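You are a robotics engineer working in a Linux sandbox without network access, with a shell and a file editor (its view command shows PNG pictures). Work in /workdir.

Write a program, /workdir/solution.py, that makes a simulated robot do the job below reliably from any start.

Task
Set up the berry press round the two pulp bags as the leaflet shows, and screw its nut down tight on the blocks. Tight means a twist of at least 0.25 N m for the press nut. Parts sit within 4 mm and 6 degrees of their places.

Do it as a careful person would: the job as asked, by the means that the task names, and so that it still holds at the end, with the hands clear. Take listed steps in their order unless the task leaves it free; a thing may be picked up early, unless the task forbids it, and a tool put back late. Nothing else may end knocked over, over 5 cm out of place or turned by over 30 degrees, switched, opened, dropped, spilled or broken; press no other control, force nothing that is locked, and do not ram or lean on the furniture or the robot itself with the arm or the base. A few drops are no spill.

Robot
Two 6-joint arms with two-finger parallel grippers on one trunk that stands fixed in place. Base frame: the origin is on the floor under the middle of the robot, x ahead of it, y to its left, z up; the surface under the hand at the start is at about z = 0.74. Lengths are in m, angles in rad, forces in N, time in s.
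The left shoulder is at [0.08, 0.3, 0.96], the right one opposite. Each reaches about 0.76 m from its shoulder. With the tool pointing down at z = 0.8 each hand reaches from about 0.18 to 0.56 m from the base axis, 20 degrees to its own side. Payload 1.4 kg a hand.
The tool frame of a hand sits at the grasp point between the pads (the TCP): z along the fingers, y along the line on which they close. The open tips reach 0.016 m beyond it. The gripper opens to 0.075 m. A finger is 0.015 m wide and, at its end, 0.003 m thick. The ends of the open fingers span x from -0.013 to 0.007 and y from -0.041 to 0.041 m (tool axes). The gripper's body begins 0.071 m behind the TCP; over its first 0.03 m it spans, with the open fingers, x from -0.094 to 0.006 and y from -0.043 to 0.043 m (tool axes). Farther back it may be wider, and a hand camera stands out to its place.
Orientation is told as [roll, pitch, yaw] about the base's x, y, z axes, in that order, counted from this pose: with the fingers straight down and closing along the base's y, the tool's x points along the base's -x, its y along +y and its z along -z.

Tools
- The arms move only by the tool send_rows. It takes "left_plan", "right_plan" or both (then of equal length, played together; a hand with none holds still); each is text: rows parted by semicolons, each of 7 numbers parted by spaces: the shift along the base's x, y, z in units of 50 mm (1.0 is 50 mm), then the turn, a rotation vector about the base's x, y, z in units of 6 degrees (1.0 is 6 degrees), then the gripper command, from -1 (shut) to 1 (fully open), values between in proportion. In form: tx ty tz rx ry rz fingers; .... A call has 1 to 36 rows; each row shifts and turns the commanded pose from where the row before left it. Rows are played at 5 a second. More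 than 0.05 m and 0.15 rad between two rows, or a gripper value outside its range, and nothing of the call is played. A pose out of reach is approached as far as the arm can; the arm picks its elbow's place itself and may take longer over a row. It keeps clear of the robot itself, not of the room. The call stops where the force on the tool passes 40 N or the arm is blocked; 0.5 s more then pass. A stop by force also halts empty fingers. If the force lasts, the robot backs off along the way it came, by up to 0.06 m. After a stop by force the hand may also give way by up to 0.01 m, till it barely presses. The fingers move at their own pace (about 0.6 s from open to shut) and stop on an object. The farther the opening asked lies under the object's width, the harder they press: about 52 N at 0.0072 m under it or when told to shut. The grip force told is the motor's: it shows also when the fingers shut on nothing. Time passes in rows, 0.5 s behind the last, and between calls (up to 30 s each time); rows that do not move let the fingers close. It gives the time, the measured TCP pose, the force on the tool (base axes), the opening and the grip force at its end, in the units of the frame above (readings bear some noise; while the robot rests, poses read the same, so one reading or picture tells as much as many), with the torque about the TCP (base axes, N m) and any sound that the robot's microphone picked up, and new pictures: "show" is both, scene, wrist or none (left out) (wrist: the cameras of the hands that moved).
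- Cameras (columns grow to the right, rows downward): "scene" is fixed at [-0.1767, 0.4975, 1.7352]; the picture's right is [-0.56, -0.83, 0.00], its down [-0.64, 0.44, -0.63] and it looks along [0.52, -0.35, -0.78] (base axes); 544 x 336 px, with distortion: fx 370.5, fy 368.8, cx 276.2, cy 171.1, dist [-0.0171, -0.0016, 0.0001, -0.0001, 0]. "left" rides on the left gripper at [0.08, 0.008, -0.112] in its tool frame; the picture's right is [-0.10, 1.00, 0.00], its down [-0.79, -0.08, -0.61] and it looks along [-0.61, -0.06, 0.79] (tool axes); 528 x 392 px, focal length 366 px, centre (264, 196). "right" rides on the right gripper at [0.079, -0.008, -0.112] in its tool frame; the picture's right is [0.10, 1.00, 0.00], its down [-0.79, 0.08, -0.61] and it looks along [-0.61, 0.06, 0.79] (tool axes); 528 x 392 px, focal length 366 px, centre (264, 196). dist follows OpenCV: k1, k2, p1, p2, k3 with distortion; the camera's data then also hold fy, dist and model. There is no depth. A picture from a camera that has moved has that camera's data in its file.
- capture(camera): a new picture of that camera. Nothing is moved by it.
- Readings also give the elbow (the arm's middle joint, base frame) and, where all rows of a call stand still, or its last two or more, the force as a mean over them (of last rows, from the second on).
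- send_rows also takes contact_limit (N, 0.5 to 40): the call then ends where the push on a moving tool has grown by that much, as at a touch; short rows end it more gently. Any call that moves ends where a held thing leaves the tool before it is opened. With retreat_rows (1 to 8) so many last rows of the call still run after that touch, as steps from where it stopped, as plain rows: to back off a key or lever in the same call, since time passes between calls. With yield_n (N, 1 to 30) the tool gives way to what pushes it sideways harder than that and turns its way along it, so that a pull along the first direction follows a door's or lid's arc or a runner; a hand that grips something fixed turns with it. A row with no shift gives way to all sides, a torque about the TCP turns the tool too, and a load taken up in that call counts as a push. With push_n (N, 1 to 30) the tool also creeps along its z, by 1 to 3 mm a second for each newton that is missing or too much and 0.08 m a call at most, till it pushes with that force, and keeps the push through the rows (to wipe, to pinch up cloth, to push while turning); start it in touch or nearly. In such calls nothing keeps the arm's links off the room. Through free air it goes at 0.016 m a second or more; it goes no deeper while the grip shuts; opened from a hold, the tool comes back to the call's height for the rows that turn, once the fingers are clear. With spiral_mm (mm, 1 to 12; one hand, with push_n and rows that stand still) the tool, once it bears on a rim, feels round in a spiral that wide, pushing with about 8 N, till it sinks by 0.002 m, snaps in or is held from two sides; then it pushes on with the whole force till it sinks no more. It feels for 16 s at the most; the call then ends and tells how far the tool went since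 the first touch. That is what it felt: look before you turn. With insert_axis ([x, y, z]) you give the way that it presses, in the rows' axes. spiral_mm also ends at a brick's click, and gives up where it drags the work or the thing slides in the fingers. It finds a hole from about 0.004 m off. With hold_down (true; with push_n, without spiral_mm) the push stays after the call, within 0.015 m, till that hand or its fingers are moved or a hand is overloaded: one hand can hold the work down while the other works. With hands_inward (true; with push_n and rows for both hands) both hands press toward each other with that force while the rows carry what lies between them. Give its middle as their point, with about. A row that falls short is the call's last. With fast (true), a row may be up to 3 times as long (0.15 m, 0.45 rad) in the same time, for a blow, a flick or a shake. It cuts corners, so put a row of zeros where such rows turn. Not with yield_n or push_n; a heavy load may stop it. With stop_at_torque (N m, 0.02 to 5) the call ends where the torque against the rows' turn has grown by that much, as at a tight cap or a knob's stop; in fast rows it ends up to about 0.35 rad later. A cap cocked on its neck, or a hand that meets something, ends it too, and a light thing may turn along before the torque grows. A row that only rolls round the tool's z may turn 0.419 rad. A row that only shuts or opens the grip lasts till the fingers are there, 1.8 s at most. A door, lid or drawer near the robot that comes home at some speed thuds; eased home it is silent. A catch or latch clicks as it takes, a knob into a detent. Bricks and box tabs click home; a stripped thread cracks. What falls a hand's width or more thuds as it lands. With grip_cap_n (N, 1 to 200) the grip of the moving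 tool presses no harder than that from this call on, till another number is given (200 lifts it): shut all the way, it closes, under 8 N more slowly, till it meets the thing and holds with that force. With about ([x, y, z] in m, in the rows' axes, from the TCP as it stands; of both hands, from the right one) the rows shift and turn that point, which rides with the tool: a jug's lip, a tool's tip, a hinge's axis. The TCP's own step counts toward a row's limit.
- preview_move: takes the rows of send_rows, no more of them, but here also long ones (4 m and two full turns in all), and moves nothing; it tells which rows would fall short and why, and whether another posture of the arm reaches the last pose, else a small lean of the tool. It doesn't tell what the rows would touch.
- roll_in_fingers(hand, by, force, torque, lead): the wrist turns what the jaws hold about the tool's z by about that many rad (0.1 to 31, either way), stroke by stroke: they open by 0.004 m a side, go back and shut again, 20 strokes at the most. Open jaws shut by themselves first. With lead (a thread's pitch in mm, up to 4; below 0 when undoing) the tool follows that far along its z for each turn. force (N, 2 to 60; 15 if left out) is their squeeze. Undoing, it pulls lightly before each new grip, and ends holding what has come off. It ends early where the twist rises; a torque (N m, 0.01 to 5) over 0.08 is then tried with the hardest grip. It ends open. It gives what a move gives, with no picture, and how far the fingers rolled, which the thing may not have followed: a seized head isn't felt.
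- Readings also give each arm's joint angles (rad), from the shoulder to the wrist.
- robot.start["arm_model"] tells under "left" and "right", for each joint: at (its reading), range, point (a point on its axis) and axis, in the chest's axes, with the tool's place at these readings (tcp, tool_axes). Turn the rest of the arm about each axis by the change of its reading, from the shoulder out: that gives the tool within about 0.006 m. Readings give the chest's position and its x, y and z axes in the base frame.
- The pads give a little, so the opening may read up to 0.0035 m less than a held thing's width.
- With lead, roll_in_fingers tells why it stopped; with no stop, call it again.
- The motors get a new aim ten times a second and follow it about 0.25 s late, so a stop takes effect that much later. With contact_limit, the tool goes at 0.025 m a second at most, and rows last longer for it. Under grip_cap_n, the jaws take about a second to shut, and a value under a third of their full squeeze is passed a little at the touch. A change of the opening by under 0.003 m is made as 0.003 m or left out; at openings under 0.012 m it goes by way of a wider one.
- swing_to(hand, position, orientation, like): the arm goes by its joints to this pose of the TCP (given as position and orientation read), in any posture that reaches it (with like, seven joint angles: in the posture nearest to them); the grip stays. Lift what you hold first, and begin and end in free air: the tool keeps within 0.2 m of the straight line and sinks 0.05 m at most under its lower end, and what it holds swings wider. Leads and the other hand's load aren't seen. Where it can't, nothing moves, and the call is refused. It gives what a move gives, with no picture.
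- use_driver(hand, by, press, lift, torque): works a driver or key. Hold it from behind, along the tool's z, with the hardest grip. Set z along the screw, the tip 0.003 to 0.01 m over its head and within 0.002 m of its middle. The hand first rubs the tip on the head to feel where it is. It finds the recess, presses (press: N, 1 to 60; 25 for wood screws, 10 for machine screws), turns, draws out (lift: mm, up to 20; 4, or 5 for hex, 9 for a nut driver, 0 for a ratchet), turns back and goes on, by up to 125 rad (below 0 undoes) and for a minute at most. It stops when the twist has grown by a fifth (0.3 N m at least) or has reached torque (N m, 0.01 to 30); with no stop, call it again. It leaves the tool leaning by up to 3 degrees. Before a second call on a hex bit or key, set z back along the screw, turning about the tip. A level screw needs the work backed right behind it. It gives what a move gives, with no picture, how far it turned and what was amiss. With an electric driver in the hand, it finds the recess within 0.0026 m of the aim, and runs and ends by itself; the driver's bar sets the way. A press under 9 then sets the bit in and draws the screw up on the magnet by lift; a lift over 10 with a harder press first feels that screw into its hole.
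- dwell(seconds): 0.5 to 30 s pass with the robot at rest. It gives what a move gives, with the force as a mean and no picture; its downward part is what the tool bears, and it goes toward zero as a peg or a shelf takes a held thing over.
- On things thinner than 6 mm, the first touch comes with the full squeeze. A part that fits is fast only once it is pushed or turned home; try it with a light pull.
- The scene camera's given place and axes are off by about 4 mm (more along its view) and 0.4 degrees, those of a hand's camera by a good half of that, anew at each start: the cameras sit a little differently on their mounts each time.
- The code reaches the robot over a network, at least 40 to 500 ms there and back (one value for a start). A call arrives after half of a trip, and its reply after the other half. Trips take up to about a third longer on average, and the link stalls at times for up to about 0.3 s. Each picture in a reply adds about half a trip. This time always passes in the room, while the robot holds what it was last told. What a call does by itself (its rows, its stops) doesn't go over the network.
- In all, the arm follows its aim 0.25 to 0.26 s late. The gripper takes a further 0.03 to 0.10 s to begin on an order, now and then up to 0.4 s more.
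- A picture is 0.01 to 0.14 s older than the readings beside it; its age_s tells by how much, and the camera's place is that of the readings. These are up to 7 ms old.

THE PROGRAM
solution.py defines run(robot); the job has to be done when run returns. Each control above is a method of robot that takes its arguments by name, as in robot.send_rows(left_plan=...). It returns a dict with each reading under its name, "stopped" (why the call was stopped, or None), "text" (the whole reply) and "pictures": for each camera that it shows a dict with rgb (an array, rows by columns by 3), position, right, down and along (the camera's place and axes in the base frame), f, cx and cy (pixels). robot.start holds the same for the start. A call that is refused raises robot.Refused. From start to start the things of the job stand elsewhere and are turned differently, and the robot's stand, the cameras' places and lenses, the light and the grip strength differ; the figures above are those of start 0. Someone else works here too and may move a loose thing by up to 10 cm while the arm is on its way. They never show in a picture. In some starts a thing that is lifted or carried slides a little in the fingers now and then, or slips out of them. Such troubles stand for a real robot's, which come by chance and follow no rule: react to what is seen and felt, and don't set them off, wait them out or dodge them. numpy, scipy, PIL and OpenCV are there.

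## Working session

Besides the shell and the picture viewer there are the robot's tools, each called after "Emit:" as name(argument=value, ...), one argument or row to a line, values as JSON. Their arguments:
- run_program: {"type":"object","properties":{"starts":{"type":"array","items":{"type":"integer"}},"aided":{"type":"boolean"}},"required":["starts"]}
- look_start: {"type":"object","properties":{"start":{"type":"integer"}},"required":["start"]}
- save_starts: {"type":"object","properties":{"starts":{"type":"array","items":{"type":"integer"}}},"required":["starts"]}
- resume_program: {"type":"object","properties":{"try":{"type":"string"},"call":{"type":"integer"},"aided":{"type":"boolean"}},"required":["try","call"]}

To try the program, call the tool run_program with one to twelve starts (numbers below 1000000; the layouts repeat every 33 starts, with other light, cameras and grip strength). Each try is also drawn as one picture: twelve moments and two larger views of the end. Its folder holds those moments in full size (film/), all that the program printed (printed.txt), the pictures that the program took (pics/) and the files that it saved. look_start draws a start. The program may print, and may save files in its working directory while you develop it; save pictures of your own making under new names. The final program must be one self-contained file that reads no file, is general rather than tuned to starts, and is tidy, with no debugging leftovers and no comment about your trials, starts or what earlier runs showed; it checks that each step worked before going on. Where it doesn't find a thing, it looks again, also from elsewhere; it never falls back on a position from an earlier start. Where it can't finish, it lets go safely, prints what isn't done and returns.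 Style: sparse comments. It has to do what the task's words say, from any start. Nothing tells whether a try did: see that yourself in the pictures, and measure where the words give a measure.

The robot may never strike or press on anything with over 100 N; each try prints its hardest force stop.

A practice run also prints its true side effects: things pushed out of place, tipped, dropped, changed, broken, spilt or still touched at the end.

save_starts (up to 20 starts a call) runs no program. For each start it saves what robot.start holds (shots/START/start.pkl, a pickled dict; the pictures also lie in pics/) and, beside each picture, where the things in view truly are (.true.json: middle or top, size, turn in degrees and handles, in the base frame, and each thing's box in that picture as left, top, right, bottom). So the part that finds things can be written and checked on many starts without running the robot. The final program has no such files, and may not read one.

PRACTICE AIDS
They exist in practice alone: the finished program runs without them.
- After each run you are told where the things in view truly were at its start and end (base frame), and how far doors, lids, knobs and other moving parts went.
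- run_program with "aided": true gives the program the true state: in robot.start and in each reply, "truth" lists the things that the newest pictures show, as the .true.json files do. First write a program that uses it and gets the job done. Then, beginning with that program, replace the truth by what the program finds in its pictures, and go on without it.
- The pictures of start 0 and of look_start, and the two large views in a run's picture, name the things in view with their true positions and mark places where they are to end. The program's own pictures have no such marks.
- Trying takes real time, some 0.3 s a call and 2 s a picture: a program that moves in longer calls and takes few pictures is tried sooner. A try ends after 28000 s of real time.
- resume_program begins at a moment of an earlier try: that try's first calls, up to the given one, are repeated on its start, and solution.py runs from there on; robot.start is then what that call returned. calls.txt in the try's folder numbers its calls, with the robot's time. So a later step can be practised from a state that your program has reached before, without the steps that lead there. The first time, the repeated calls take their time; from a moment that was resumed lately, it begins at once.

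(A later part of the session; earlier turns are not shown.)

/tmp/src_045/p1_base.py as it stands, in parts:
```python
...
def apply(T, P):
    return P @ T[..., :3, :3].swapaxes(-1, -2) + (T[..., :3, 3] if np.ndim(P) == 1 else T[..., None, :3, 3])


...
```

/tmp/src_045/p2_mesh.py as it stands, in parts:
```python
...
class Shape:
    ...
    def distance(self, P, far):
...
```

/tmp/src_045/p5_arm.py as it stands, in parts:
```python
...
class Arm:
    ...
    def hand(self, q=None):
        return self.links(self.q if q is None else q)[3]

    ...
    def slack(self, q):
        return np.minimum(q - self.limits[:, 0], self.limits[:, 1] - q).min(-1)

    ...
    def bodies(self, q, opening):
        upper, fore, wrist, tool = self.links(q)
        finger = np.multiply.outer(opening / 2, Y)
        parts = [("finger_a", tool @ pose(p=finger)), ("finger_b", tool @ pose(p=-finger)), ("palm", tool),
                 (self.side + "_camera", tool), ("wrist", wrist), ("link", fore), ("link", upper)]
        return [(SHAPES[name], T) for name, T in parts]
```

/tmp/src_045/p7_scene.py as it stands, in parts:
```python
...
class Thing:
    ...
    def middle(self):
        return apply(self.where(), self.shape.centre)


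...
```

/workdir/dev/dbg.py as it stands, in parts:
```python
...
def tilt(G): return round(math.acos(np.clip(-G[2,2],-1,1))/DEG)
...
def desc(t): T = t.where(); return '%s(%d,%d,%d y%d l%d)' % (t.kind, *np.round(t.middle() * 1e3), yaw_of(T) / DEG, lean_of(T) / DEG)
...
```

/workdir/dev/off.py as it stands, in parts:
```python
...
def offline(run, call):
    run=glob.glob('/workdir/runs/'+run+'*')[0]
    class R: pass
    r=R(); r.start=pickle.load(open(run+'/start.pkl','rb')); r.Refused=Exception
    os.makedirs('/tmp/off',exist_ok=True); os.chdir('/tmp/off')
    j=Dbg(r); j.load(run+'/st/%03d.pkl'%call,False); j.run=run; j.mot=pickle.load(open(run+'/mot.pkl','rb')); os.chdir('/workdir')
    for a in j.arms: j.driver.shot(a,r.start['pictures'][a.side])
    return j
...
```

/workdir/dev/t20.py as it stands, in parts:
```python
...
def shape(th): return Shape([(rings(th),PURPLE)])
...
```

```bash
cd /workdir; grep -n "" runs/045_start275/log.txt | sed -n '/SHOVE/,$p' | head -130 | cut -c1-250; cat dev/dbg.py | head -120
```

```text
354:c213 1305s SHOVE block(754,-73,753 y-60 l1)
355:c214 1370s   move l 1 [-2.6 -2.7 -0.8|-0.2 -0.3 0.1] F [-2. -2. -2.] op 34.3
356:c215 1377s   move r 2 [-0.9 -1.4 -0.7|-0.1 0.3 -0.0] F [-6. -1.  3.] op 0.0
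357:c215 1377s   see r block n147 e0.81 c0.88 [1.3 -2.6 -0.0|-0.0 0.0 -0.5] 
358:c216 1380s   move r 4 [1.5 0.9 3.4|0.4 -0.6 0.3] F [-11.  -2.   4.] op 0.0
359:c217 1384s   move r 1 [18.8 8.5 33.9|3.1 -6.9 0.2] F [-9. -1. 12.] op 0.0
360:c218 1392s   move r 9 [7.5 9.5 11.9|2.1 -2.6 1.4] F [10.  4. -1.] op 0.0
361:c219 1393s   move r 4 [-0.5 0.9 -3.5|0.0 0.4 0.1] F [-1.  0. -2.] op 0.0
362:c220 1396s   move r 4 [0.6 0.1 -2.5|0.0 0.1 0.0] F [ 8.  2. -3.] op 0.0
363:c220 1396s SHOVED True block(739,-131,753 y-60 l1)
364:c220 1396s FORGET block(739,-131,753 y-60 l1)
365:c220 1396s SURVEY
366:c221 1402s   move r 1 [0.9 -0.8 1.0|-0.1 -0.2 -0.2] F [4. 0. 2.] op 0.0
367:c227 1431s     trial block [ 739. -131.  753.] y-60 l1 0.02
368:c227 1431s     trial block [519.  29. 893.] y-93 l0 0.32
369:c227 1431s     trial block [759. -73. 753.] y117 l0 0.74
370:c227 1433s FOUND [ 0.285 -0.57   0.99   0.645] press(544,34,836 y0 l0) leaflet(804,291,873 y-88 l0) bag(547,-2,817 y-89 l0) bag(548,72,816 y90 l0) holder(344,-100,754 y100 l0) board(548,71,865 y90 l0) board(549,-3,865 y-89 l0) block(573,35,896 y9
371:c227 1447s SHOVE block(757,-72,753 y117 l0)
372:c228 1496s   move l 1 [0.1 0.1 -0.1|-0.2 0.2 0.2] F [-1. -2. -3.] op 0.0
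373:c229 1503s   move r 2 [-0.3 -3.0 0.8|-0.4 -0.1 -0.4] F [-12.  -4.   2.] op 0.0
374:c229 1503s   see r block n114 e0.82 c0.89 [0.6 -2.4 -0.1|0.1 -0.2 -0.3] 
375:c230 1506s   move r 4 [1.7 0.7 2.1|-0.0 -0.7 -0.0] F [2. 1. 2.] op 0.0
376:c231 1511s   move r 1 [20.8 8.7 31.2|2.1 -7.6 0.4] F [-9. -3. 11.] op 0.0
377:c233 1520s   move r 9 [7.4 11.6 8.8|1.8 -3.0 2.2] F [ 8.  4. -2.] op 0.0
378:c234 1522s   move r 4 [-1.8 0.9 -5.6|0.2 0.3 0.2] F [ 9.  2. -4.] op 0.0
379:c235 1524s   move r 4 [0.5 0.9 -5.6|0.1 -0.2 0.1] F [ 4.  1. -4.] op 0.0
380:c235 1524s SHOVED True block(757,-212,753 y117 l0)
381:c235 1524s FORGET block(757,-212,753 y117 l0)
382:c235 1524s SURVEY
383:c236 1529s   move r 1 [-1.1 1.3 1.2|0.1 -0.1 0.0] F [ 3. -1.  2.] op 0.0
384:c242 1557s     trial block [ 757. -212.  753.] y117 l0 0.00
385:c242 1557s     trial block [526.  35. 893.] y-82 l3 0.33
386:c242 1557s     trial block [759. -72. 753.] y-62 l0 0.73
387:c242 1558s FOUND [ 0.285 -0.57   0.99   0.645] press(544,34,836 y0 l0) leaflet(804,291,873 y-88 l0) bag(548,-2,817 y-89 l0) bag(548,72,816 y90 l0) holder(344,-100,754 y100 l0) board(548,71,865 y90 l0) board(549,-3,865 y-89 l0) block(573,35,896 y9
388:c242 1591s SHOVE block(758,-72,753 y-62 l0)
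389:c243 1636s   move l 1 [0.3 0.5 -0.2|-0.3 -0.0 0.2] F [ 0. -1. -1.] op 0.0
390:c244 1643s   move r 2 [2.2 -2.2 1.6|-0.1 -0.5 -0.3] F [-4. -0.  3.] op 0.0
391:c244 1643s   see r block n108 e0.82 c0.89 [1.9 -3.3 -0.1|0.1 -0.3 -0.2] 
392:c245 1644s   move r 4 [-0.1 -0.9 -0.9|-0.2 0.1 -0.2] F [3. 2. 2.] op 0.0
393:c246 1647s   move r 4 [2.2 -0.2 2.7|0.1 -0.5 -0.1] F [-11.  -4.   4.] op 0.0
394:c247 1651s   move r 1 [21.0 7.8 32.2|2.3 -7.5 0.3] F [-6. -3. 11.] op 0.0
395:c249 1661s   move r 9 [7.5 11.0 9.3|1.9 -3.1 2.2] F [-2.  2.  0.] op 0.0
396:c250 1663s   move r 4 [-3.4 0.4 -7.2|0.1 0.4 0.2] F [ 9.  1. -4.] op 0.0
397:c251 1665s   move r 4 [-0.1 0.2 -3.7|0.1 -0.2 0.0] F [ 5.  1. -4.] op 0.0
398:c251 1665s SHOVED True block(758,-212,753 y-62 l0)
399:c251 1665s FORGET block(758,-212,753 y-62 l0)
400:c251 1665s SURVEY
401:c252 1669s   move r 1 [-2.4 1.0 0.7|0.0 -0.1 -0.1] F [ 3. -0.  2.] op 0.0
402:c258 1698s     trial block [ 758. -212.  753.] y-62 l0 0.00
403:c258 1698s     trial block [525.  38. 894.] y-95 l1 0.32
404:c258 1699s     trial block [759. -72. 753.] y-62 l0 0.76
405:c258 1700s FOUND [ 0.285 -0.57   0.99   0.645] press(544,34,836 y0 l0) leaflet(804,291,873 y-88 l0) bag(548,-2,817 y-89 l0) bag(548,71,816 y90 l0) holder(345,-100,754 y100 l0) board(548,71,865 y90 l0) board(549,-3,865 y-89 l0) block(573,35,896 y9
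406:c258 1720s SHOVE block(759,-72,753 y-62 l0)
407:c259 1758s   move l 1 [-0.6 0.9 -0.2|0.1 0.1 0.0] F [ 0. -1.  1.] op 0.0
408:c260 1764s   move r 2 [0.5 -2.6 -2.7|-0.2 -0.1 -0.1] F [-12.  -4.   2.] op 0.0
409:c260 1764s   see r block n125 e0.82 c0.90 [1.0 -2.8 -0.1|0.1 -0.3 -0.5] 
410:c261 1766s   move r 4 [-0.2 -0.1 -0.9|-0.2 0.1 0.1] F [-6. -2.  0.] op 0.0
411:c262 1768s   move r 4 [1.3 1.2 2.2|-0.0 -0.4 0.2] F [-10.  -3.   4.] op 0.0
412:c263 1771s   move r 1 [20.1 7.7 31.5|2.1 -7.1 0.5] F [-8. -3. 10.] op 0.0
413:c265 1780s   move r 9 [7.7 9.1 8.6|2.0 -3.1 2.0] F [ 9.  4. -1.] op 0.0
414:c266 1781s   move r 4 [0.2 -0.7 -6.1|0.1 0.1 -0.0] F [ 0.  0. -4.] op 0.0
415:c267 1783s   move r 4 [0.7 -1.3 -4.7|0.1 -0.4 -0.1] F [10.  1. -3.] op 0.0
416:c267 1783s SHOVED True block(759,-212,753 y-62 l0)
417:c267 1783s FORGET block(759,-212,753 y-62 l0)
418:c267 1783s SURVEY
419:c268 1787s   move r 1 [-2.5 0.0 2.9|-0.1 -0.1 -0.2] F [ 5. -1.  2.] op 0.0
420:c274 1812s     trial block [ 759. -212.  753.] y-62 l0 0.00
421:c274 1812s     trial block [521.  28. 891.] y-90 l1 0.33
422:c274 1813s     trial block [760. -73. 753.] y-62 l0 0.74
423:c274 1814s FOUND [ 0.285 -0.57   0.99   0.645] press(544,34,836 y0 l0) leaflet(804,291,873 y-88 l0) bag(548,-2,817 y-89 l0) bag(548,71,816 y90 l0) holder(345,-100,754 y100 l0) board(549,71,865 y90 l0) board(549,-3,865 y-89 l0) block(573,35,896 y9
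424:c274 1830s SHOVE block(760,-72,753 y-62 l0)
425:c275 1865s   move l 1 [-1.1 -0.0 -0.8|0.0 -0.0 0.1] F [-3. -1. -2.] op 0.0
426:c276 1870s   move r 2 [-1.6 -2.6 -4.2|-0.3 0.4 -0.2] F [-9. -3.  2.] op 0.0
427:c276 1871s   see r block n128 e0.83 c0.90 [1.2 -1.7 -0.1|0.1 -0.3 -0.2] 
428:c277 1872s   move r 4 [-2.8 -1.0 -5.5|-0.3 0.5 -0.1] F [0. 0. 2.] op 0.0
429:c278 1873s   move r 4 [-1.9 -1.2 -9.6|-0.2 0.6 -0.1] F [-4. -2.  2.] op 0.0
430:c278 1873s RECOVER the right hand is blocked
431:c279 1877s   move r 4 [-1.7 0.1 -6.7|0.0 -0.2 0.0] F [ 1.  1. -3.] op 0.0
432:c280 1880s   move r 4 [-2.3 0.6 -7.3|-0.0 -0.1 0.2] F [ 1.  1. -3.] op 0.0
433:c280 1880s SURVEY
434:c281 1885s   move r 1 [-1.8 0.7 -5.3|-0.1 -0.0 -0.2] F [4. 0. 2.] op 0.0
435:c287 1919s FOUND [ 0.285 -0.57   0.99   0.645] press(544,34,836 y0 l0) leaflet(804,291,873 y-88 l0) bag(548,-2,817 y-89 l0) bag(548,71,816 y90 l0) holder(345,-100,754 y100 l0) board(548,71,865 y90 l0) board(549,-3,865 y-89 l0) block(573,35,896 y9
436:c287 1935s SHOVE block(760,-72,753 y-62 l0)
437:c287 1949s SHOVED False block(760,-72,753 y-62 l0)
438:c287 1949s SHOVE-UPRIGHT block(760,-72,753 y-62 l0)
439:c287 1951s SHOVED False block(760,-72,753 y-62 l0)
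440:c287 1951s SHOVE block(760,-72,753 y-62 l0)
441:c288 1999s   move l 1 [-0.6 1.3 -1.3|-0.2 0.1 0.1] F [0. 0. 1.] op 0.0
442:c289 2006s   move r 1 [-0.3 -2.8 -1.9|-0.2 0.1 -0.3] F [-13.  -3.   3.] op 0.0
443:c289 2006s   see r block n175 e0.82 c0.88 [1.4 -2.3 -0.0|0.1 -0.2 0.1] 
444:c290 2010s   move r 4 [2.7 -0.2 1.9|0.4 -1.0 -0.3] F [-0.  0.  4.] op 0.0
445:c291 2015s   move r 1 [22.4 6.8 32.6|2.0 -7.9 0.2] F [-8. -1. 11.] op 0.0
446:c293 2028s   move r 9 [9.3 3.8 9.7|0.7 -2.9 0.9] F [-8.  2.  5.] op 0.0
447:c294 2030s   move r 4 [0.5 -0.3 -7.7|0.2 0.3 0.1] F [ 4.  1. -3.] op 0.0
448:c295 2032s   move r 4 [0.3 -1.6 -8.6|-0.0 0.3 -0.1] F [ 9.  1. -4.] op 0.0
449:c295 2032s SHOVED True block(760,-212,753 y-62 l0)
450:c295 2032s FORGET block(760,-212,753 y-62 l0)
451:c295 2032s SURVEY
452:c296 2038s   move r 1 [-4.1 0.2 -0.0|-0.0 0.2 -0.1] F [ 4. -0.  2.] op 0.0
453:c302 2071s     trial block [ 760. -212.  753.] y-62 l0 0.00
454:c302 2071s     trial block [520.  30. 893.] y-91 l1 0.31
455:c302 2071s     trial block [761. -73. 753.] y-62 l0 0.74
456:c302 2072s FOUND [ 0.285 -0.57   0.99   0.645] press(544,34,836 y0 l0) leaflet(804,291,873 y-88 l0) bag(548,-2,817 y-89 l0) bag(548,71,816 y90 l0) holder(345,-100,754 y100 l0) board(548,71,865 y90 l0) board(549,-3,865 y-89 l0) block(573,35,896 y9
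457:c302 2086s SHOVE block(760,-73,753 y-62 l0)
458:c303 2131s   move l 1 [-0.7 1.0 0.6|0.2 -0.1 0.2] F [-3. -1. -4.] op 0.0
459:c304 2138s   move r 2 [0.6 -2.1 -3.3|-0.4 0.3 -0.2] F [-4. -0.  3.] op 0.0
460:c304 2138s   see r block n125 e0.83 c0.90 [1.6 -2.6 -0.1|0.1 -0.3 -0.1] 
461:c305 2141s   move r 4 [-0.1 -1.3 -4.0|-0.1 0.1 -0.2] F [ 4.  2. -0.] op 0.0
462:c306 2142s   move r 4 [-1.8 -0.7 -4.9|-0.2 0.3 -0.1] F [12.  5. -4.] op 0.0
463:c307 2144s   move r 4 [-1.7 -1.6 -5.2|-0.2 0.4 -0.1] F [ 3.  2. -2.] op 0.0
464:c308 2147s   move r 4 [0.8 0.5 3.2|0.0 -0.1 -0.1] F [-12.  -4.   3.] op 0.0
465:c309 2152s   move r 1 [19.2 7.3 33.1|2.2 -7.4 0.3] F [ 0.  0. 10.] op 0.0
466:c311 2165s   move r 9 [8.1 5.5 10.2|0.8 -2.9 1.1] F [ 7.  3. -1.] op 0.0
467:c312 2166s   move r 4 [-0.1 -0.6 -3.6|0.1 -0.0 0.0] F [ 9.  0. -5.] op 0.0
468:c313 2169s   move r 4 [-0.2 -0.3 -2.8|0.0 -0.2 -0.0] F [ 4.  1. -3.] op 0.0
469:c313 2169s SHOVED True block(760,-212,753 y-62 l0)
470:c313 2169s FORGET block(760,-212,753 y-62 l0)
471:c313 2169s SURVEY
472:c314 2174s   move r 1 [-6.0 -1.0 1.3|0.1 -0.2 -0.0] F [ 2. -0.  1.] op 0.0
473:c320 2205s     trial block [ 760. -212.  753.] y-62 l0 0.00
474:c320 2205s     trial block [525.  38. 894.] y-93 l2 0.29
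475:c320 2205s     trial block [762. -74. 753.] y-63 l0 0.76
476:c320 2207s FOUND [ 0.285 -0.57   0.99   0.645] press(544,34,836 y0 l0) leaflet(804,291,873 y-88 l0) bag(548,-2,817 y-89 l0) bag(548,71,816 y90 l0) holder(345,-100,755 y100 l0) board(549,71,865 y90 l0) board(549,-3,865 y-89 l0) block(573,35,896 y9
477:c320 2220s SHOVE block(761,-73,753 y-62 l0)
478:c321 2269s   move l 1 [-0.5 1.3 0.4|-0.0 -0.1 0.1] F [-4. -2. -3.] op 0.0
479:c322 2276s   move r 2 [-2.9 -2.9 -9.4|-0.2 0.6 -0.3] F [-11.  -4.   3.] op 0.0
480:c322 2277s   see r block n142 e0.80 c0.90 [2.1 -2.3 -0.1|0.2 -0.3 0.7] BAD:press
481:c323 2279s   move r 4 [-4.5 -3.2 -12.0|-0.4 1.2 -0.2] F [-0.  0.  1.] op 0.0
482:c324 2281s   move r 4 [-4.7 -1.9 -12.7|-0.4 1.2 -0.2] F [-1.  0.  2.] op 0.0
483:c324 2281s RECOVER the right hand is blocked
exec(open('/workdir/dev/lib.py').read())
import traceback, os
class Tap:
    def __init__(s, r): s.r = r; s.start = r.start; s.Refused = r.Refused; s.n = 0; s.truth = {}; s.last = r.start; s.rec = []
    def __getattr__(s, k):
        def f(**kw):
            o = getattr(s.r, k)(**kw); s.n += 1
            if 'left_position' in o: s.last = o
            s.truth = o.get('truth') or s.truth
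            return o
        return f
def tilt(G): return round(math.acos(np.clip(-G[2,2],-1,1))/DEG)
def f6(g): return '[%.1f %.1f %.1f|%.1f %.1f %.1f]' % (*(g[:3]*1e3), *(g[3:]/DEG))
def desc(t): T = t.where(); return '%s(%d,%d,%d y%d l%d)' % (t.kind, *np.round(t.middle() * 1e3), yaw_of(T) / DEG, lean_of(T) / DEG)
_trial = trial; LOG = [print]
def trial(scene, shots, kind, T, cov=STANDING):
    r = _trial(scene, shots, kind, T, cov); LOG[0]('    trial', kind, np.round(apply(r[1], SHAPES[kind].centre) * 1e3), 'y%d l%d %.2f' % (yaw_of(r[1]) / DEG, lean_of(r[1]) / DEG, r[0])); return r
_gt = guess_tumbled; JOB = [None]
def packed(shots): return [(sh.arm.side, {a.side: v for a, v in sh.stance.items()}, dict(rgb=sh.view.rgb, f=sh.view.f, cx=sh.view.cx, cy=sh.view.cy)) for sh in shots]
def guess_tumbled(scene, shots, close_ups, kind, point):
    j = JOB[0]; j.save(); pickle.dump((packed(shots), packed(close_ups), kind, point), open('st/tumbled%03d.pkl' % j.tap.n, 'wb'))
    r = _gt(scene, shots, close_ups, kind, point); j.log('TEXT TUMBLED', kind, point, len(close_ups), '%.2f' % r[0]); return r
class Dbg(Job):
    def __init__(s, robot):
        s.tap = Tap(robot); super().__init__(s.tap); s.t0 = time.time(); s.logf = open('log.txt', 'w'); os.makedirs('ov', exist_ok=True); os.makedirs('st', exist_ok=True)
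        s.mot = []; send = s.driver.send; LOG[0] = s.log; JOB[0] = s
        def logged(commands, look=False, **o):
            pre = {a: (a.q.copy(), a.command.copy(), a.bias.copy()) for a in commands}; r = send(commands, look, **o)
            for a, c in commands.items(): s.mot.append(dict(n=s.tap.n, side=a.side, pre=pre[a], cmd=c, q=a.q.copy(), load=a.load and a.load.kind, com=a.load and apply(a.load.T, a.load.shape.centre), F=r.get(a.side + '_mean force', r[a.side + '_contact_force']), M=r[a.side + '_wrist_torque']))
            extra = [l for l in r['text'].split('\n') if 'sound' in l or 'microphone' in l or 'stopped' in l or 'reach' in l or 'left the' in l or 'heard' in l]
            if extra: s.log('  TEXT', extra)
            return r
        s.driver.send = logged
    def log(s, *a): print('c%d %ds' % (s.tap.n, time.time()-s.t0), *a, file=s.logf, flush=True)
    def see(s, shots):
        before = {t: t.T for t in s.scene.things}
        fits = super().see(shots)
        for sh in shots[:2]:
            cv2.imwrite('ov/%03d_%s.jpg' % (s.tap.n, sh.arm.side), picture(s.scene, sh, 1)[..., ::-1], [1, 92]); cv2.imwrite('ov/%03d_%s_raw.jpg' % (s.tap.n, sh.arm.side), sh.view.rgb[..., ::-1], [1, 97])
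        t = getattr(s, 'focus', None)
        if t in fits: s.log('  see', ''.join(sh.arm.side[0] for sh in shots), t.kind, 'n%d e%.2f c%.2f' % (fits[t].count, fits[t].edges, fits[t].colour), f6(gap(before[t], t.T)),
              ' '.join('BAD:%s' % x.kind for x, f in fits.items() if f.bad))
        return fits
    def follow(s, arm, corners, pace, look=False, **o):
        D = getattr(s, 'drops', [])
        if arm.load and arm.load.kind in D and pace > 0.02 and s.tap.n > getattr(s, 'after', 0):
            D.remove(arm.load.kind); path = s.driver.paced(arm, corners, pace); path = path[:s.rand.integers(5, 12)]
            for _ in range(40):
                q = arm.inverse(nudged(arm.forward(path[-1])[3], np.r_[0, 0, 0.03, s.rand.normal(0, 0.55, 3)]))
                if arm.slack(q) > 0.05 and s.planner.clearance(arm, np.linspace(path[-1], q, 8)[1:], arm.opening + 0.02, (), 0.015, s.planner.other_arm(arm), arm.load).min() > 0.012:
                    path = np.vstack([path, s.driver.paced(arm, [q], 0.03, path[-1])]); break
            s.driver.play({arm: path}, 1, free=False); s.log('TEXT DROP', desc(arm.load)); print('drop', desc(arm.load))
            s.driver.jaws(arm, arm.opening + 0.02, 4); s.driver.jaws(arm, 0, 5)
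            if arm.opening < 0.003: s.lose(arm.load, 'slipped')
        r = super().follow(arm, corners, pace, look, **o)
        s.log('  move', arm.side[0], len(corners), f6(gap(arm.hand(np.array(corners[-1])), arm.hand())), 'F', np.round(s.tap.last[arm.side + '_contact_force']), 'op %.1f' % (arm.opening*1e3))
        return r
    def tour(s, jitter):
        shots = super().tour(jitter)
        pickle.dump([(sh.arm.side, {a.side: v for a, v in sh.stance.items()}, dict(rgb=sh.view.rgb, f=sh.view.f, cx=sh.view.cx, cy=sh.view.cy)) for sh in shots], open('st/tour%03d.pkl' % s.tap.n, 'wb')); s.save()
        return shots
    def survey(s):
        s.log('SURVEY'); s.focus = None
        try: super().survey()
        finally: s.log('FOUND', s.scene.table is not None and s.scene.table.ravel(), ' '.join(map(desc, s.scene.things)))
    def recover(s):
        s.log('RECOVER', getattr(s, 'why', '')); super().recover()
    def guard(s, f, *a):
        s.save()
        if time.time() - s.t0 > getattr(s, 'limit', 2700): raise RuntimeError('dev time limit')
        try: return f(*a)
        except Setback as e: s.why = str(e); raise
        except ValueError as e: s.why = str(e); s.log('TEXT', traceback.format_exc()); raise
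    def install(s, kind): return s.guard(super().install, kind)
    def screw_down(s): return s.guard(super().screw_down)
    def forget(s, thing): s.log('FORGET', desc(thing)); super().forget(thing)
    def pick(s, arm, thing, G, width, *a):
        s.focus = thing
        s.log('PICK', desc(thing), arm.side, 'grip', np.round(G[:3, 3]*1e3), 'tilt', tilt(G), 'width %.1f' % (width*1e3))
        return super().pick(arm, thing, G, width, *a)
    def put(s, arm, sites):
        thing = s.focus = arm.load; site = sites[0]; s.log('PUT', thing.kind, site.side, site.where()[:3, 3], 'cost %.1f' % site.cost)
        super().put(arm, sites)
        R = min((x.rest() for x in sites), key=lambda R: norm(gap(R, thing.T)))
        s.log('RESULT', thing.kind, f6(gap(R, thing.T)), 'misfit %.2f' % misfit(s.scene, thing, site.side) if site.side else 'stop')
    def shove(s, thing):
        s.focus = thing; s.log('SHOVE', desc(thing)); r = super().shove(thing); s.log('SHOVED', r, desc(thing)); return r
    def set_upright(s, thing):
        s.focus = thing; s.log('SHOVE-UPRIGHT', desc(thing)); r = super().set_upright(thing); s.log('SHOVED', r, desc(thing)); return r
    def stroke(s, nut, hard):
        s.focus = nut; k = len(s.mot); r = super().stroke(nut, hard)
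        s.log('STROKE', s.cranking.side[0], 'hard' * hard, r, 'play %.2f' % (s.play(nut) * 1e3), desc(nut), 'F', [int(norm(np.array(m['F']))) for m in s.mot[k:] if len(m['cmd']) == 4]); return r
    def let_go(s, arm, T):
        s.log('  let go', f6(gap(T, arm.load.where()))); return super().let_go(arm, T)
    def save(s):
        pickle.dump(s.mot, open('mot.pkl', 'wb')); d = s.driver
        pickle.dump(dict(call=s.tap.n, arms=[{k: v for k, v in a.__dict__.items() if k not in ('load','view')} for a in s.arms], P=s.scene.P, table=s.scene.table, tone=[d.tone[a] for a in s.arms], hints=s.hints,
                         things=[(t.kind, t.T, t.slot, t.side, t.tries) for t in s.scene.things]), open('st/%03d.pkl' % s.tap.n, 'wb'))
    def load(s, path, live=True):
        o = pickle.load(open(path, 'rb'))
        for a, v, t in zip(s.arms, o['arms'], o['tone']): a.__dict__.update(v); s.driver.tone[a] = t
        s.tap.n = o['call']
        for a in s.arms:
            if live: s.driver.capture(a)
        s.scene.P, s.scene.table, s.hints = o['P'], o['table'], o.get('hints', s.hints); s.scene.things = []
        for k, T, slot, side, *tries in o['things']:
            t = Thing(k, T, slot); t.side = side; t.tries = (tries or [0])[0]; s.scene.things.append(t)
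        s.scene.posture = {a: a.q for a in s.arms}
        if live and len(s.scene.things) >= 14:
            rec = s.recover
            def once(): s.recover = rec
            s.recover = once
def go(robot, start=None, state=None, drops=0, kinds=None, after=0, screw=True, limit=3000):
    if state: robot.start = pickle.load(open('/workdir/shots/%d/start.pkl' % start, 'rb')) if isinstance(start, int) else pickle.load(open(start, 'rb'))
    pickle.dump({k: v for k, v in robot.start.items()}, open('start.pkl', 'wb'))
    j = Dbg(robot); j.limit = limit
    try:
        if state: j.load(state)
        j.rand = np.random.default_rng(int(robot.start['pictures']['left']['rgb'].sum())); j.after = after; j.tight = not screw
        j.drops = list(j.rand.choice(kinds or list(PLACES), drops, replace=False))
```

```bash
cd /workdir; export OMP_NUM_THREADS=1 OPENBLAS_NUM_THREADS=1; cat > dev/t40.py <<'E'
exec(open('/workdir/dev/off.py').read())
run,call,lo,hi=sys.argv[1],int(sys.argv[2]),int(sys.argv[3]),int(sys.argv[4])
j=offline(run,call); sc,pl=j.scene,j.planner
t=max(sc.of('block'),key=lambda t:t.middle()[0]); print(desc(t))
for m in j.mot:
    if lo<=m['n']<=hi:
        arm=j.arms[m['side']=='right']; H=arm.hand(m['q']); C=arm.hand(m['cmd'][-1])
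        lowest={}
        for (sh,T),n in zip(arm.bodies(m['q'],0.0),'fa fb palm cam wrist fore upper'.split()):
            P=apply(T,sh.probes); lowest[n]=(round((P[:,2].min()-TABLE)*1e3,1), round(t.shape.distance(apply(inv(t.T),P),0.05).min()*1e3,1))
        print(m['n'],m['side'],'tip in block',np.round(apply(inv(t.T),apply(H,TIP))*1e3,1),'tip',np.round(apply(H,TIP)*1e3),'cmd',np.round(apply(C,TIP)*1e3),'tilt',tilt(H),'axes z-comp',np.round(H[2,:3],2),'q',np.round(m['q'],2),'slack %.2f'%arm.slack(m['q']),'F',m['F'],{k:lowest[k] for k in ('fa','fb','palm','cam')})
E
python3 dev/t40.py 045_start275 213 215 220; python3 dev/t40.py 045_start275 227 229 235; grep -l "SHOVED True block" runs/0[34]*/log.txt | while read f; do echo $f; grep -A0 "SHOVE block\|SHOVED True block" $f | head -8; done
```

```text
block(754,-73,753 y-60 l1)
215 right tip in block [-8.8 -0.3 67. ] tip [749. -66. 806.] cmd [753. -68. 808.] tilt 48 axes z-comp [ 0.37  0.64 -0.67] q [0.27 1.37 0.67 0.29 1.55 2.01] slack 0.05 F [-9.78, -2.38, 2.57] {'fa': (np.float64(58.4), np.float64(39.9)), 'fb': (np.float64(62.4), np.float64(37.3)), 'palm': (np.float64(59.9), np.float64(50.0)), 'cam': (np.float64(146.8), np.float64(50.0))}
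216 right tip in block [-6.7  1.7 31.7] tip [752. -67. 771.] cmd [753. -69. 768.] tilt 48 axes z-comp [ 0.37  0.65 -0.66] q [0.27 1.47 0.62 0.23 1.55 2.01] slack 0.05 F [-10.76, -2.71, 4.52] {'fa': (np.float64(21.7), np.float64(4.6)), 'fb': (np.float64(27.1), np.float64(2.0)), 'palm': (np.float64(23.0), np.float64(50.0)), 'cam': (np.float64(110.1), np.float64(50.0))}
217 right tip in block [-7.6  3.1 26.7] tip [753. -65. 766.] cmd [732. -76. 727.] tilt 49 axes z-comp [ 0.37  0.66 -0.65] q [0.27 1.48 0.62 0.2  1.55 2.01] slack 0.05 F [-8.2, -2.47, 10.89] {'fa': (np.float64(15.5), np.float64(0.3)), 'fb': (np.float64(22.1), np.float64(0.9)), 'palm': (np.float64(16.7), np.float64(50.0)), 'cam': (np.float64(103.7), np.float64(50.0))}
218 right tip in block [ 27.1 -48.9   7.1] tip [ 726. -121.  746.] cmd [ 720. -131.  737.] tilt 45 axes z-comp [ 0.36  0.61 -0.71] q [0.18 1.32 0.98 0.07 1.46 1.94] slack 0.12 F [8.97, 4.22, -1.25] {'fa': (np.float64(2.2), np.float64(31.7)), 'fb': (np.float64(1.7), np.float64(31.9)), 'palm': (np.float64(4.4), np.float64(50.0)), 'cam': (np.float64(90.7), np.float64(50.0))}
219 right tip in block [ 26.  -48.8  13.6] tip [ 725. -120.  752.] cmd [ 726. -122.  756.] tilt 45 axes z-comp [ 0.36  0.61 -0.71] q [0.18 1.31 0.98 0.09 1.46 1.94] slack 0.12 F [1.81, 0.61, -3.45] {'fa': (np.float64(9.2), np.float64(31.7)), 'fb': (np.float64(8.2), np.float64(31.9)), 'palm': (np.float64(11.4), np.float64(50.0)), 'cam': (np.float64(97.7), np.float64(50.0))}
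220 right tip in block [ 26.1 -47.3  53.3] tip [ 726. -120.  792.] cmd [ 725. -121.  795.] tilt 45 axes z-comp [ 0.36  0.61 -0.71] q [0.18 1.22 1.   0.17 1.46 1.94] slack 0.12 F [9.69, 1.88, -3.5] {'fa': (np.float64(48.9), np.float64(41.3)), 'fb': (np.float64(47.9), np.float64(41.3)), 'palm': (np.float64(51.2), np.float64(50.0)), 'cam': (np.float64(137.5), np.float64(50.0))}
block(757,-72,753 y117 l0)
229 right tip in block [40.8  6.8 68.6] tip [732. -39. 809.] cmd [735. -37. 809.] tilt 60 axes z-comp [-0.75 -0.44 -0.5 ] q [ 0.38  1.33  0.68  0.14  1.45 -0.68] slack 0.17 F [-11.43, -4.51, 2.09] {'fa': (np.float64(63.4), np.float64(37.6)), 'fb': (np.float64(63.5), np.float64(37.8)), 'palm': (np.float64(89.5), np.float64(50.0)), 'cam': (np.float64(57.3), np.float64(50.0))}
230 right tip in block [39.5  3.7 31.2] tip [736. -39. 771.] cmd [736. -39. 769.] tilt 61 axes z-comp [-0.75 -0.44 -0.49] q [ 0.38  1.42  0.65  0.05  1.45 -0.68] slack 0.14 F [-6.38, -2.34, 3.6] {'fa': (np.float64(25.9), np.float64(0.4)), 'fb': (np.float64(26.1), np.float64(0.8)), 'palm': (np.float64(50.5), np.float64(50.0)), 'cam': (np.float64(17.0), np.float64(50.0))}
231 right tip in block [40.3  1.4 26.4] tip [737. -37. 766.] cmd [714. -46. 729.] tilt 62 axes z-comp [-0.76 -0.45 -0.47] q [ 0.38  1.44  0.66  0.01  1.45 -0.67] slack 0.15 F [-7.55, -3.04, 10.51] {'fa': (np.float64(21.1), np.float64(0.4)), 'fb': (np.float64(21.3), np.float64(0.3)), 'palm': (np.float64(43.9), np.float64(50.0)), 'cam': (np.float64(9.0), np.float64(50.0))}
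233 right tip in block [-70.9  77.2   6. ] tip [ 722. -171.  745.] cmd [ 718. -182.  739.] tilt 58 axes z-comp [-0.76 -0.39 -0.52] q [ 0.14  1.24  1.09 -0.12  1.21 -0.79] slack 0.58 F [8.22, 3.75, -1.05] {'fa': (np.float64(0.2), np.float64(50.0)), 'fb': (np.float64(0.3), np.float64(50.0)), 'palm': (np.float64(30.4), np.float64(50.0)), 'cam': (np.float64(-3.6), np.float64(50.0))}
234 right tip in block [-69.2  78.4  10.4] tip [ 720. -170.  750.] cmd [ 723. -171.  755.] tilt 58 axes z-comp [-0.76 -0.38 -0.53] q [ 0.14  1.23  1.11 -0.12  1.2  -0.79] slack 0.60 F [9.04, 1.1, -3.92] {'fa': (np.float64(4.6), np.float64(50.0)), 'fb': (np.float64(4.7), np.float64(50.0)), 'palm': (np.float64(35.2), np.float64(50.0)), 'cam': (np.float64(1.0), np.float64(50.0))}
235 right tip in block [-68.6  77.1  47. ] tip [ 721. -169.  787.] cmd [ 721. -169.  792.] tilt 59 axes z-comp [-0.76 -0.38 -0.52] q [ 0.15  1.15  1.12 -0.05  1.2  -0.79] slack 0.61 F [3.4, 0.46, -3.83] {'fa': (np.float64(41.3), np.float64(50.0)), 'fb': (np.float64(41.4), np.float64(50.0)), 'palm': (np.float64(71.5), np.float64(50.0)), 'cam': (np.float64(37.0), np.float64(50.0))}
runs/035_start143/log.txt
c269 1207s SHOVE block(754,-74,753 y-60 l0)
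--
c278 1273s SHOVED True block(581,-174,753 y-60 l0)
--
c285 1328s SHOVE block(753,-74,753 y-59 l0)
--
c295 1391s SHOVED True block(580,-174,753 y-59 l0)
--
runs/036_start153/log.txt
c227 1484s SHOVE block(744,-136,753 y-61 l0)
--
c237 1557s SHOVED True block(571,-236,753 y-61 l0)
runs/036_start176/log.txt
c253 1489s SHOVE block(754,-75,753 y-60 l0)
--
c264 1571s SHOVED True block(654,-248,753 y-60 l0)
runs/037_start145/log.txt
c212 1388s SHOVE block(611,-91,753 y-17 l0)
--
c220 1450s SHOVED True block(525,-141,753 y-17 l0)
runs/041_start167/log.txt
c200 437s SHOVE block(377,-388,753 y-70 l0)
--
c209 470s SHOVED True block(367,-388,753 y-87 l0)
--
c216 510s SHOVE block(508,-336,753 y-115 l1)
--
c223 562s SHOVED True block(524,-340,753 y-129 l1)
--
runs/045_start275/log.txt
c213 1305s SHOVE block(754,-73,753 y-60 l1)
--
c220 1396s SHOVED True block(739,-131,753 y-60 l1)
--
c227 1447s SHOVE block(757,-72,753 y117 l0)
--
c235 1524s SHOVED True block(757,-212,753 y117 l0)
--
```

```bash
cd /workdir; ls runs/045_start275/ov | sed -n '150,175p' | tr '\n' ' '; python3 dev/ov.py 045_start275 3 1 215r 229r 244r 2>&1 | tail -2; grep -n "finger" src/p3_shapes.py | head
```

```text
125_left_raw.jpg 126_left.jpg 126_left_raw.jpg 128_left.jpg 128_left_raw.jpg 128_right.jpg 128_right_raw.jpg 130_left.jpg 130_left_raw.jpg 130_right.jpg 130_right_raw.jpg 132_left.jpg 132_left_raw.jpg 132_right.jpg 132_right_raw.jpg 136_left.jpg 136_left_raw.jpg 136_right.jpg 136_right_raw.jpg 138_left.jpg 138_left_raw.jpg 139_left.jpg 139_left_raw.jpg 141_left.jpg 141_left_raw.jpg 142_left.jpg                                                                                                                                            ~~~~^^^^^^^^^^^^^^^^^^^^^^^^^^^^^^^^^
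ValueError: invalid literal for int() with base 10: '215r'
76:def finger_solids(sign):
105:    finger_a=finger_solids(1), finger_b=finger_solids(-1), palm=palm_solids(),
```

```bash
cd /workdir; export OMP_NUM_THREADS=1 OPENBLAS_NUM_THREADS=1; grep -n -A14 "SHOVE block" runs/036_start176/log.txt | cut -c1-150 | head -30;  python3 dev/t40.py 036_start176 253 255 264 | cut -c1-330; python3 dev/t40.py 036_start153 227 229 237 | cut -c1-330; python3 dev/t40.py 035_start143 269 271 278 | cut -c1-330; sed -n 66,104p src/p3_shapes.py
```

```text
417:c253 1489s SHOVE block(754,-75,753 y-60 l0)
418-c254 1525s   move l 1 [1.7 0.5 0.3|-0.1 -0.4 -0.1] F [ 1. -1. -1.] op 0.0
419-c256 1535s   move r 3 [-0.2 1.4 1.3|0.3 -0.0 -0.2] F [-8. -3.  2.] op 0.0
420-c256 1535s   see r block n112 e0.85 c0.88 [1.1 -0.2 -0.0|0.0 -0.1 -0.5] 
421-c257 1536s   move r 4 [0.6 0.7 1.0|0.3 -0.3 0.1] F [-12.  -5.   2.] op 0.0
422-c258 1540s   move r 4 [0.6 0.8 2.6|0.4 -0.2 0.2] F [-10.  -4.   4.] op 0.0
423-c259 1543s   move r 1 [19.9 9.0 32.4|2.4 -7.3 0.5] F [2. 0. 9.] op 0.0
424-c262 1568s   move r 9 [21.4 6.3 27.0|1.1 -7.2 1.9] F [5. 2. 3.] op 0.0
425-c263 1569s   move r 4 [-1.7 -0.5 -2.3|0.0 0.3 0.1] F [ 1.  1. -3.] op 0.0
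426-c264 1571s   move r 4 [0.1 -0.6 -1.9|-0.1 0.4 -0.1] F [-0.  1. -4.] op 0.0
427-c264 1571s SHOVED True block(654,-248,753 y-60 l0)
428-c264 1571s FORGET block(654,-248,753 y-60 l0)
429-c264 1571s SURVEY
430-c265 1576s   move r 1 [0.0 -0.3 0.8|0.3 0.0 -0.3] F [3. 0. 0.] op 0.0
431-c271 1601s     trial block [ 654. -248.  753.] y-60 l0 0.07
block(754,-75,753 y-60 l0)
256 right tip in block [-40.7   4.8  69.1] tip [738. -38. 809.] cmd [739. -37. 809.] tilt 60 axes z-comp [-0.75 -0.43 -0.5 ] q [ 0.38  1.38  0.58  0.17  1.45 -0.66] slack 0.07 F [-4.23, -1.85, 2.23] {'fa': (np.float64(63.3), np.float64(38.1)), 'fb': (np.float64(63.5), np.float64(38.2)), 'palm': (np.float64(89.4), np.float64(50.0
257 right tip in block [-38.2   5.8  67.2] tip [740. -39. 807.] cmd [738. -42. 803.] tilt 60 axes z-comp [-0.75 -0.43 -0.5 ] q [ 0.38  1.4   0.56  0.18  1.45 -0.66] slack 0.05 F [-11.68, -4.65, 1.97] {'fa': (np.float64(61.4), np.float64(36.2)), 'fb': (np.float64(61.6), np.float64(36.3)), 'palm': (np.float64(87.3), np.float64(50.
258 right tip in block [-38.3   5.4  30.8] tip [740. -39. 770.] cmd [740. -40. 768.] tilt 60 axes z-comp [-0.75 -0.43 -0.5 ] q [ 0.38  1.48  0.54  0.12  1.45 -0.66] slack 0.03 F [-8.63, -3.23, 3.73] {'fa': (np.float64(25.0), np.float64(1.1)), 'fb': (np.float64(25.2), np.float64(1.1)), 'palm': (np.float64(51.0), np.float64(50.0))
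259 right tip in block [-39.1   8.2  26.5] tip [742. -37. 766.] cmd [718. -47. 729.] tilt 62 axes z-comp [-0.76 -0.44 -0.48] q [ 0.38  1.49  0.55  0.07  1.45 -0.65] slack 0.04 F [-0.58, -0.07, 9.3] {'fa': (np.float64(20.7), np.float64(0.5)), 'fb': (np.float64(20.9), np.float64(0.2)), 'palm': (np.float64(44.6), np.float64(50.0)),
262 right tip in block [  61.1 -163.2   30.3] tip [ 642. -209.  768.] cmd [ 622. -215.  743.] tilt 62 axes z-comp [-0.76 -0.44 -0.48] q [ 0.1   0.91  1.77 -0.53  1.19 -0.81] slack 0.94 F [4.88, 2.34, 3.01] {'fa': (np.float64(22.6), np.float64(50.0)), 'fb': (np.float64(22.8), np.float64(50.0)), 'palm': (np.float64(46.5), np.float
263 right tip in block [  60.6 -164.9   37.9] tip [ 640. -209.  775.] cmd [ 641. -209.  777.] tilt 61 axes z-comp [-0.76 -0.43 -0.48] q [ 0.09  0.89  1.78 -0.51  1.19 -0.81] slack 0.94 F [1.94, 0.79, -3.82] {'fa': (np.float64(30.2), np.float64(50.0)), 'fb': (np.float64(30.4), np.float64(50.0)), 'palm': (np.float64(54.5), np.floa
264 right tip in block [  61.1 -164.7   78.2] tip [ 640. -210.  816.] cmd [ 640. -209.  818.] tilt 61 axes z-comp [-0.76 -0.43 -0.48] q [ 0.09  0.78  1.78 -0.39  1.19 -0.81] slack 0.94 F [0.11, 0.4, -3.53] {'fa': (np.float64(70.4), np.float64(50.0)), 'fb': (np.float64(70.6), np.float64(50.0)), 'palm': (np.float64(95.5), np.float
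block(744,-136,753 y-61 l0)
229 right tip in block [ 1.1  6.1 66.5] tip [ 750. -134.  806.] cmd [ 753. -136.  806.] tilt 60 axes z-comp [-0.74 -0.44 -0.5 ] q [ 0.29  1.27  0.81 -0.01  1.63 -0.51] slack 0.29 F [-10.84, -3.14, 2.33] {'fa': (np.float64(60.9), np.float64(35.6)), 'fb': (np.float64(61.1), np.float64(35.7)), 'palm': (np.float64(87.3), np.float64(
230 right tip in block [ 3.5  9.  68.7] tip [ 753. -135.  808.] cmd [ 753. -137.  803.] tilt 60 axes z-comp [-0.76 -0.43 -0.49] q [ 0.29  1.28  0.78 -0.    1.64 -0.49] slack 0.27 F [-11.38, -3.09, 2.23] {'fa': (np.float64(63.1), np.float64(37.7)), 'fb': (np.float64(63.3), np.float64(37.9)), 'palm': (np.float64(89.0), np.float64(
231 right tip in block [ 4.1  9.8 32.4] tip [ 755. -135.  772.] cmd [ 755. -136.  767.] tilt 61 axes z-comp [-0.76 -0.43 -0.49] q [ 0.29  1.37  0.76 -0.08  1.64 -0.5 ] slack 0.25 F [0.6, 0.47, 2.3] {'fa': (np.float64(26.8), np.float64(1.4)), 'fb': (np.float64(27.0), np.float64(1.6)), 'palm': (np.float64(52.2), np.float64(50.0)),
232 right tip in block [ 2.4 10.9 24.3] tip [ 755. -133.  764.] cmd [ 732. -140.  728.] tilt 61 axes z-comp [-0.76 -0.43 -0.48] q [ 0.29  1.38  0.77 -0.11  1.65 -0.49] slack 0.26 F [0.75, 0.14, 7.79] {'fa': (np.float64(18.7), np.float64(0.1)), 'fb': (np.float64(18.8), np.float64(0.9)), 'palm': (np.float64(43.2), np.float64(50.0)
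235 right tip in block [   7.1 -186.8   29.1] tip [ 584. -232.  767.] cmd [ 565. -237.  743.] tilt 61 axes z-comp [-0.76 -0.43 -0.49] q [ 0.17  0.78  2.1  -0.83  1.54 -0.56] slack 0.71 F [4.0, 2.11, 2.54] {'fa': (np.float64(21.5), np.float64(50.0)), 'fb': (np.float64(21.7), np.float64(50.0)), 'palm': (np.float64(46.6), np.float6
236 right tip in block [   6.  -185.8   38.2] tip [ 584. -231.  776.] cmd [ 585. -233.  775.] tilt 60 axes z-comp [-0.76 -0.43 -0.49] q [ 0.17  0.75  2.1  -0.79  1.54 -0.55] slack 0.75 F [-0.13, 0.12, -4.11] {'fa': (np.float64(30.6), np.float64(50.0)), 'fb': (np.float64(30.8), np.float64(50.0)), 'palm': (np.float64(56.3), np.flo
237 right tip in block [   6.1 -183.8   79.9] tip [ 585. -230.  818.] cmd [ 586. -231.  817.] tilt 60 axes z-comp [-0.75 -0.43 -0.5 ] q [ 0.18  0.61  2.09 -0.64  1.54 -0.56] slack 0.89 F [-0.25, -0.29, -3.85] {'fa': (np.float64(72.3), np.float64(50.0)), 'fb': (np.float64(72.5), np.float64(50.0)), 'palm': (np.float64(98.3), np.fl
block(754,-74,753 y-60 l0)
271 right tip in block [ 2.4 10.  70.4] tip [764. -71. 810.] cmd [762. -71. 807.] tilt 64 axes z-comp [ 0.   -0.9  -0.44] q [ 0.28  1.33  0.88 -0.12  1.2  -1.83] slack 0.23 F [0.03, 0.26, 2.51] {'fa': (np.float64(67.3), np.float64(41.9)), 'fb': (np.float64(69.3), np.float64(43.9)), 'palm': (np.float64(67.6), np.float64(50.0)), '
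272 right tip in block [ 2.5  8.5 67.4] tip [762. -72. 807.] cmd [762. -74. 806.] tilt 64 axes z-comp [ 0.   -0.9  -0.44] q [ 0.28  1.33  0.9  -0.14  1.2  -1.83] slack 0.22 F [2.65, 0.8, 1.05] {'fa': (np.float64(64.3), np.float64(38.9)), 'fb': (np.float64(66.3), np.float64(40.9)), 'palm': (np.float64(64.4), np.float64(50.0)), 'c
273 right tip in block [ 1.7  8.1 28.1] tip [762. -72. 768.] cmd [761. -73. 766.] tilt 64 axes z-comp [ 0.   -0.9  -0.44] q [ 0.29  1.44  0.84 -0.2   1.2  -1.83] slack 0.23 F [-10.53, -3.41, 4.4] {'fa': (np.float64(25.0), np.float64(0.4)), 'fb': (np.float64(27.0), np.float64(1.8)), 'palm': (np.float64(24.8), np.float64(50.0)), '
274 right tip in block [ 2.   6.9 18.7] tip [761. -72. 758.] cmd [726. -86. 691.] tilt 65 axes z-comp [ 0.   -0.91 -0.42] q [ 0.28  1.46  0.84 -0.24  1.2  -1.83] slack 0.23 F [-5.81, -1.36, 13.54] {'fa': (np.float64(15.6), np.float64(0.3)), 'fb': (np.float64(16.7), np.float64(0.5)), 'palm': (np.float64(14.1), np.float64(50.0)), 
276 right tip in block [  -1.9 -207.5    2.5] tip [ 573. -175.  740.] cmd [ 557. -180.  718.] tilt 60 axes z-comp [-0.05 -0.87 -0.5 ] q [ 0.16  0.95  2.13 -0.89  1.09 -1.88] slack 0.18 F [4.28, 2.5, -0.08] {'fa': (np.float64(-3.3), np.float64(50.0)), 'fb': (np.float64(-1.5), np.float64(50.0)), 'palm': (np.float64(3.7), np.float6
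277 right tip in block [  -2.6 -210.5   11.1] tip [ 570. -176.  748.] cmd [ 569. -175.  748.] tilt 60 axes z-comp [-0.06 -0.87 -0.5 ] q [ 0.16  0.91  2.16 -0.87  1.09 -1.88] slack 0.18 F [1.44, 0.54, -4.58] {'fa': (np.float64(5.3), np.float64(50.0)), 'fb': (np.float64(7.1), np.float64(50.0)), 'palm': (np.float64(12.3), np.float6
278 right tip in block [  -4.3 -212.7   52.8] tip [ 567. -175.  790.] cmd [ 566. -176.  789.] tilt 60 axes z-comp [-0.05 -0.87 -0.5 ] q [ 0.16  0.75  2.21 -0.77  1.09 -1.88] slack 0.18 F [2.42, 0.6, -4.45] {'fa': (np.float64(47.0), np.float64(50.0)), 'fb': (np.float64(48.8), np.float64(50.0)), 'palm': (np.float64(53.7), np.float
    yield box(-55.9, 55.9, -20, 20, 0.4, 27.9), WOOD
    for x in SEATS if loaded else ():
        yield box(x - 16.3, x + 16.3, -4.4, 4.4, 28, 47.8), BRASS


def leaflet_solids():
    yield np.array([[(x, -96, 3), (x, -93, 2), (x, 58, 263), (x, 55, 265)] for x in (-210, 210)], float), WHITE
    yield box(-210, 210, -94, 96, 0, 3), WHITE


def finger_solids(sign):
    blade = [(16, 7.5, -3, 0.2, 2), (6, 7.5, -12, 0, 4), (-12, 7.5, -25, 0.5, 7), (-40, 8, -52, 2.5, 18),
             (-53, 8.5, -74, 3.6, 23), (-62, 8.5, -92, 3.8, 23)]
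    heel = [(-41, -45, -55, 4, 15), (-49, -45, -92, 4, 15), (-62, -45, -92, 4, 22)]
    for rings, colour in ((blade, DARK), (heel, UNSEEN)):
        yield np.array([[(a, c, z), (a, d, z), (b, d, z), (b, c, z)] for z, a, b, c, d in rings]) * (1, sign, 1), colour
    yield box(-92, 9, -36, 24, -72, -60) * (1, sign, 1), UNSEEN


def palm_solids():
    yield box(-94, 6, -44, 44, -88, -71), UNSEEN
    yield box(-92, -70, -16, 16, -112, -88), UNSEEN
    yield moved(lathe([(30, -192), (30, -88)], 12), (-44, 0, 0)), UNSEEN


def camera_solids(sign):
    yield moved(box(-16, 80, -4, 4, -126, -118), degrees=(0, 0, sign * 5)), UNSEEN
    yield moved(moved(box(-11, 11, -11, 11, -11, 11), degrees=(0, -37.7, 0)), (88, 0, -122), (0, 0, sign * 5.7)), UNSEEN


def wrist_solids():
    yield moved(lathe([(33, 30), (33, 90)], 12), degrees=(0, 90, 0)), UNSEEN
    yield box(-35, 50, -38, 38, 30, 105), UNSEEN


SHAPES = {name: Shape(solids) for name, solids in dict(
    press=press_solids(), bag=bag_solids(), half=half_solids(), board=board_solids(), staple=staple_solids(),
    nut=nut_solids(), block=[(box(-54.8, 54.8, -12.8, 12.8, 0.5, 25.8), WOOD)], holder=holder_solids(False),
    loaded_holder=holder_solids(True), leaflet=leaflet_solids(),
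```

```bash
cd /workdir; sed -n '/def pokes/,/^    def /p' src/p90_plan.py; sed -n '/def reach_cost/,/^    def /p' src/p90_plan.py;  sed -n '/def tightness/,/^    def /p' src/p90_plan.py; diff /tmp/src_043/p90_plan.py src/p90_plan.py; ls runs | grep -E "start(11|44|77|110|143|176|209|242|275)$"
```

```text
    def pokes(self, arm, points, swings, pitches, rolls):
        """Tool poses that put the shut fingertips on some points, for a range of hand attitudes (points by attitudes)."""
        swing, pitch, roll = (a.ravel() * DEG for a in np.meshgrid(swings, pitches, rolls))
        R = turn(UP, azimuth(points.mean(0) - arm.foot) + swing) @ turn(Y, -pitch) @ turn(UP, roll) @ DOWN
        return pose(R, points[:, None] - R @ TIP)

    def stroke(self, nut, hard, last=None):
    def reach_cost(self, arm, at, shifts=(LIFT,)):
        """How hard it is to reach tool poses and to shift them, and those postures. Poses that went wrong cost more."""
        q = arm.reach(np.array([shifted(at, d) for d in (0, *shifts)]))
        slack = arm.slack(q).min(0)
        cost = np.where(slack > 0.04, np.maximum(1 - slack / 0.35, 0) ** 2, np.inf)
        for T in self.shunned[arm]:
            difference = (at - T)[..., :3, :] * [[4, 4, 4, 30], [4, 4, 4, 30], [4, 4, 4, 8]]
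            cost += 2 * np.exp(-(difference ** 2).sum((-1, -2)))
        return cost, q

    def tightness(self, arm, postures, opening, skip=()):
    def tightness(self, arm, postures, opening, skip=()):
        """The cost of the least clearance in each column of postures."""
        least = np.full(postures.shape[1], 0.015)
        for q in postures:
            live = least > self.margin
            if live.any():
                least[live] = np.minimum(least[live], self.clearance(arm, q[live], np.broadcast_to(opening, len(q))[live], skip))
        return np.where(least > self.margin, 2.5 * (1 - least / 0.015) ** 2 + 6 * np.maximum(1 - least / 0.007, 0) ** 2, np.inf)

    def hold_costs(self, arm, thing, tools, width, shifts=(LIFT,), gaps=PICK_GAPS):
10c10
< SLIDING_FRICTION = 0.7
---
> SLIDING_FRICTION, DRAG_REACH = 0.7, 0.73
438,440c438,444
<             for way, along in itertools.product(ways, (0, -aside, aside) if aside > 0.01 else (0,)):
<                 points = [centre + along * long - back * way for back in np.arange(0, 0.04, 0.002)]
<                 firm = [point for point in points if within(outline, point, 0.004)
---
>             foot = min((arm.foot for arm in self.scene.arms), key=lambda foot: norm(foot - centre))
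>             starts = [centre + along * long for along in ((0, -aside, aside) if aside > 0.01 else (0,))]
>             inward = 0.008 * unit((foot - centre) * (1, 1, 0))
>             starts += [start + inward for start in starts if norm((centre - foot)[:2]) > DRAG_REACH - 0.03]
>             for way, start in itertools.product(ways, starts):
>                 points = [start - back * way for back in np.arange(0, 0.04, 0.002)]
>                 firm = [point for point in points if within(outline, point, 0.004) and norm((point - foot)[:2]) < DRAG_REACH
476c480,482
<         rough = remote[1:] + [6 * norm(slide[3]) for slide in slides]
---
>         # a thing that is pushed may turn aside, which would take a far one out of reach
>         risk = 8 * (far[0] > DRAG_REACH - 0.06)
>         rough = remote[1:] + [6 * norm(shift) + risk * (normal[2] < 0.9) for _, _, normal, shift in slides]
487c493
<                 tools = self.pokes(arm, points, range(-30, 31, 15), range(12, 67, 6), range(-120, 121, 30))
---
>                 tools = self.pokes(arm, points, (-30, -15, 0, 8, -8, 15, 30), (*range(12, 67, 6), 62), range(-120, 121, 30))
011_start11
026_start110
035_start143
036_start176
043_start242
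045_start275
```

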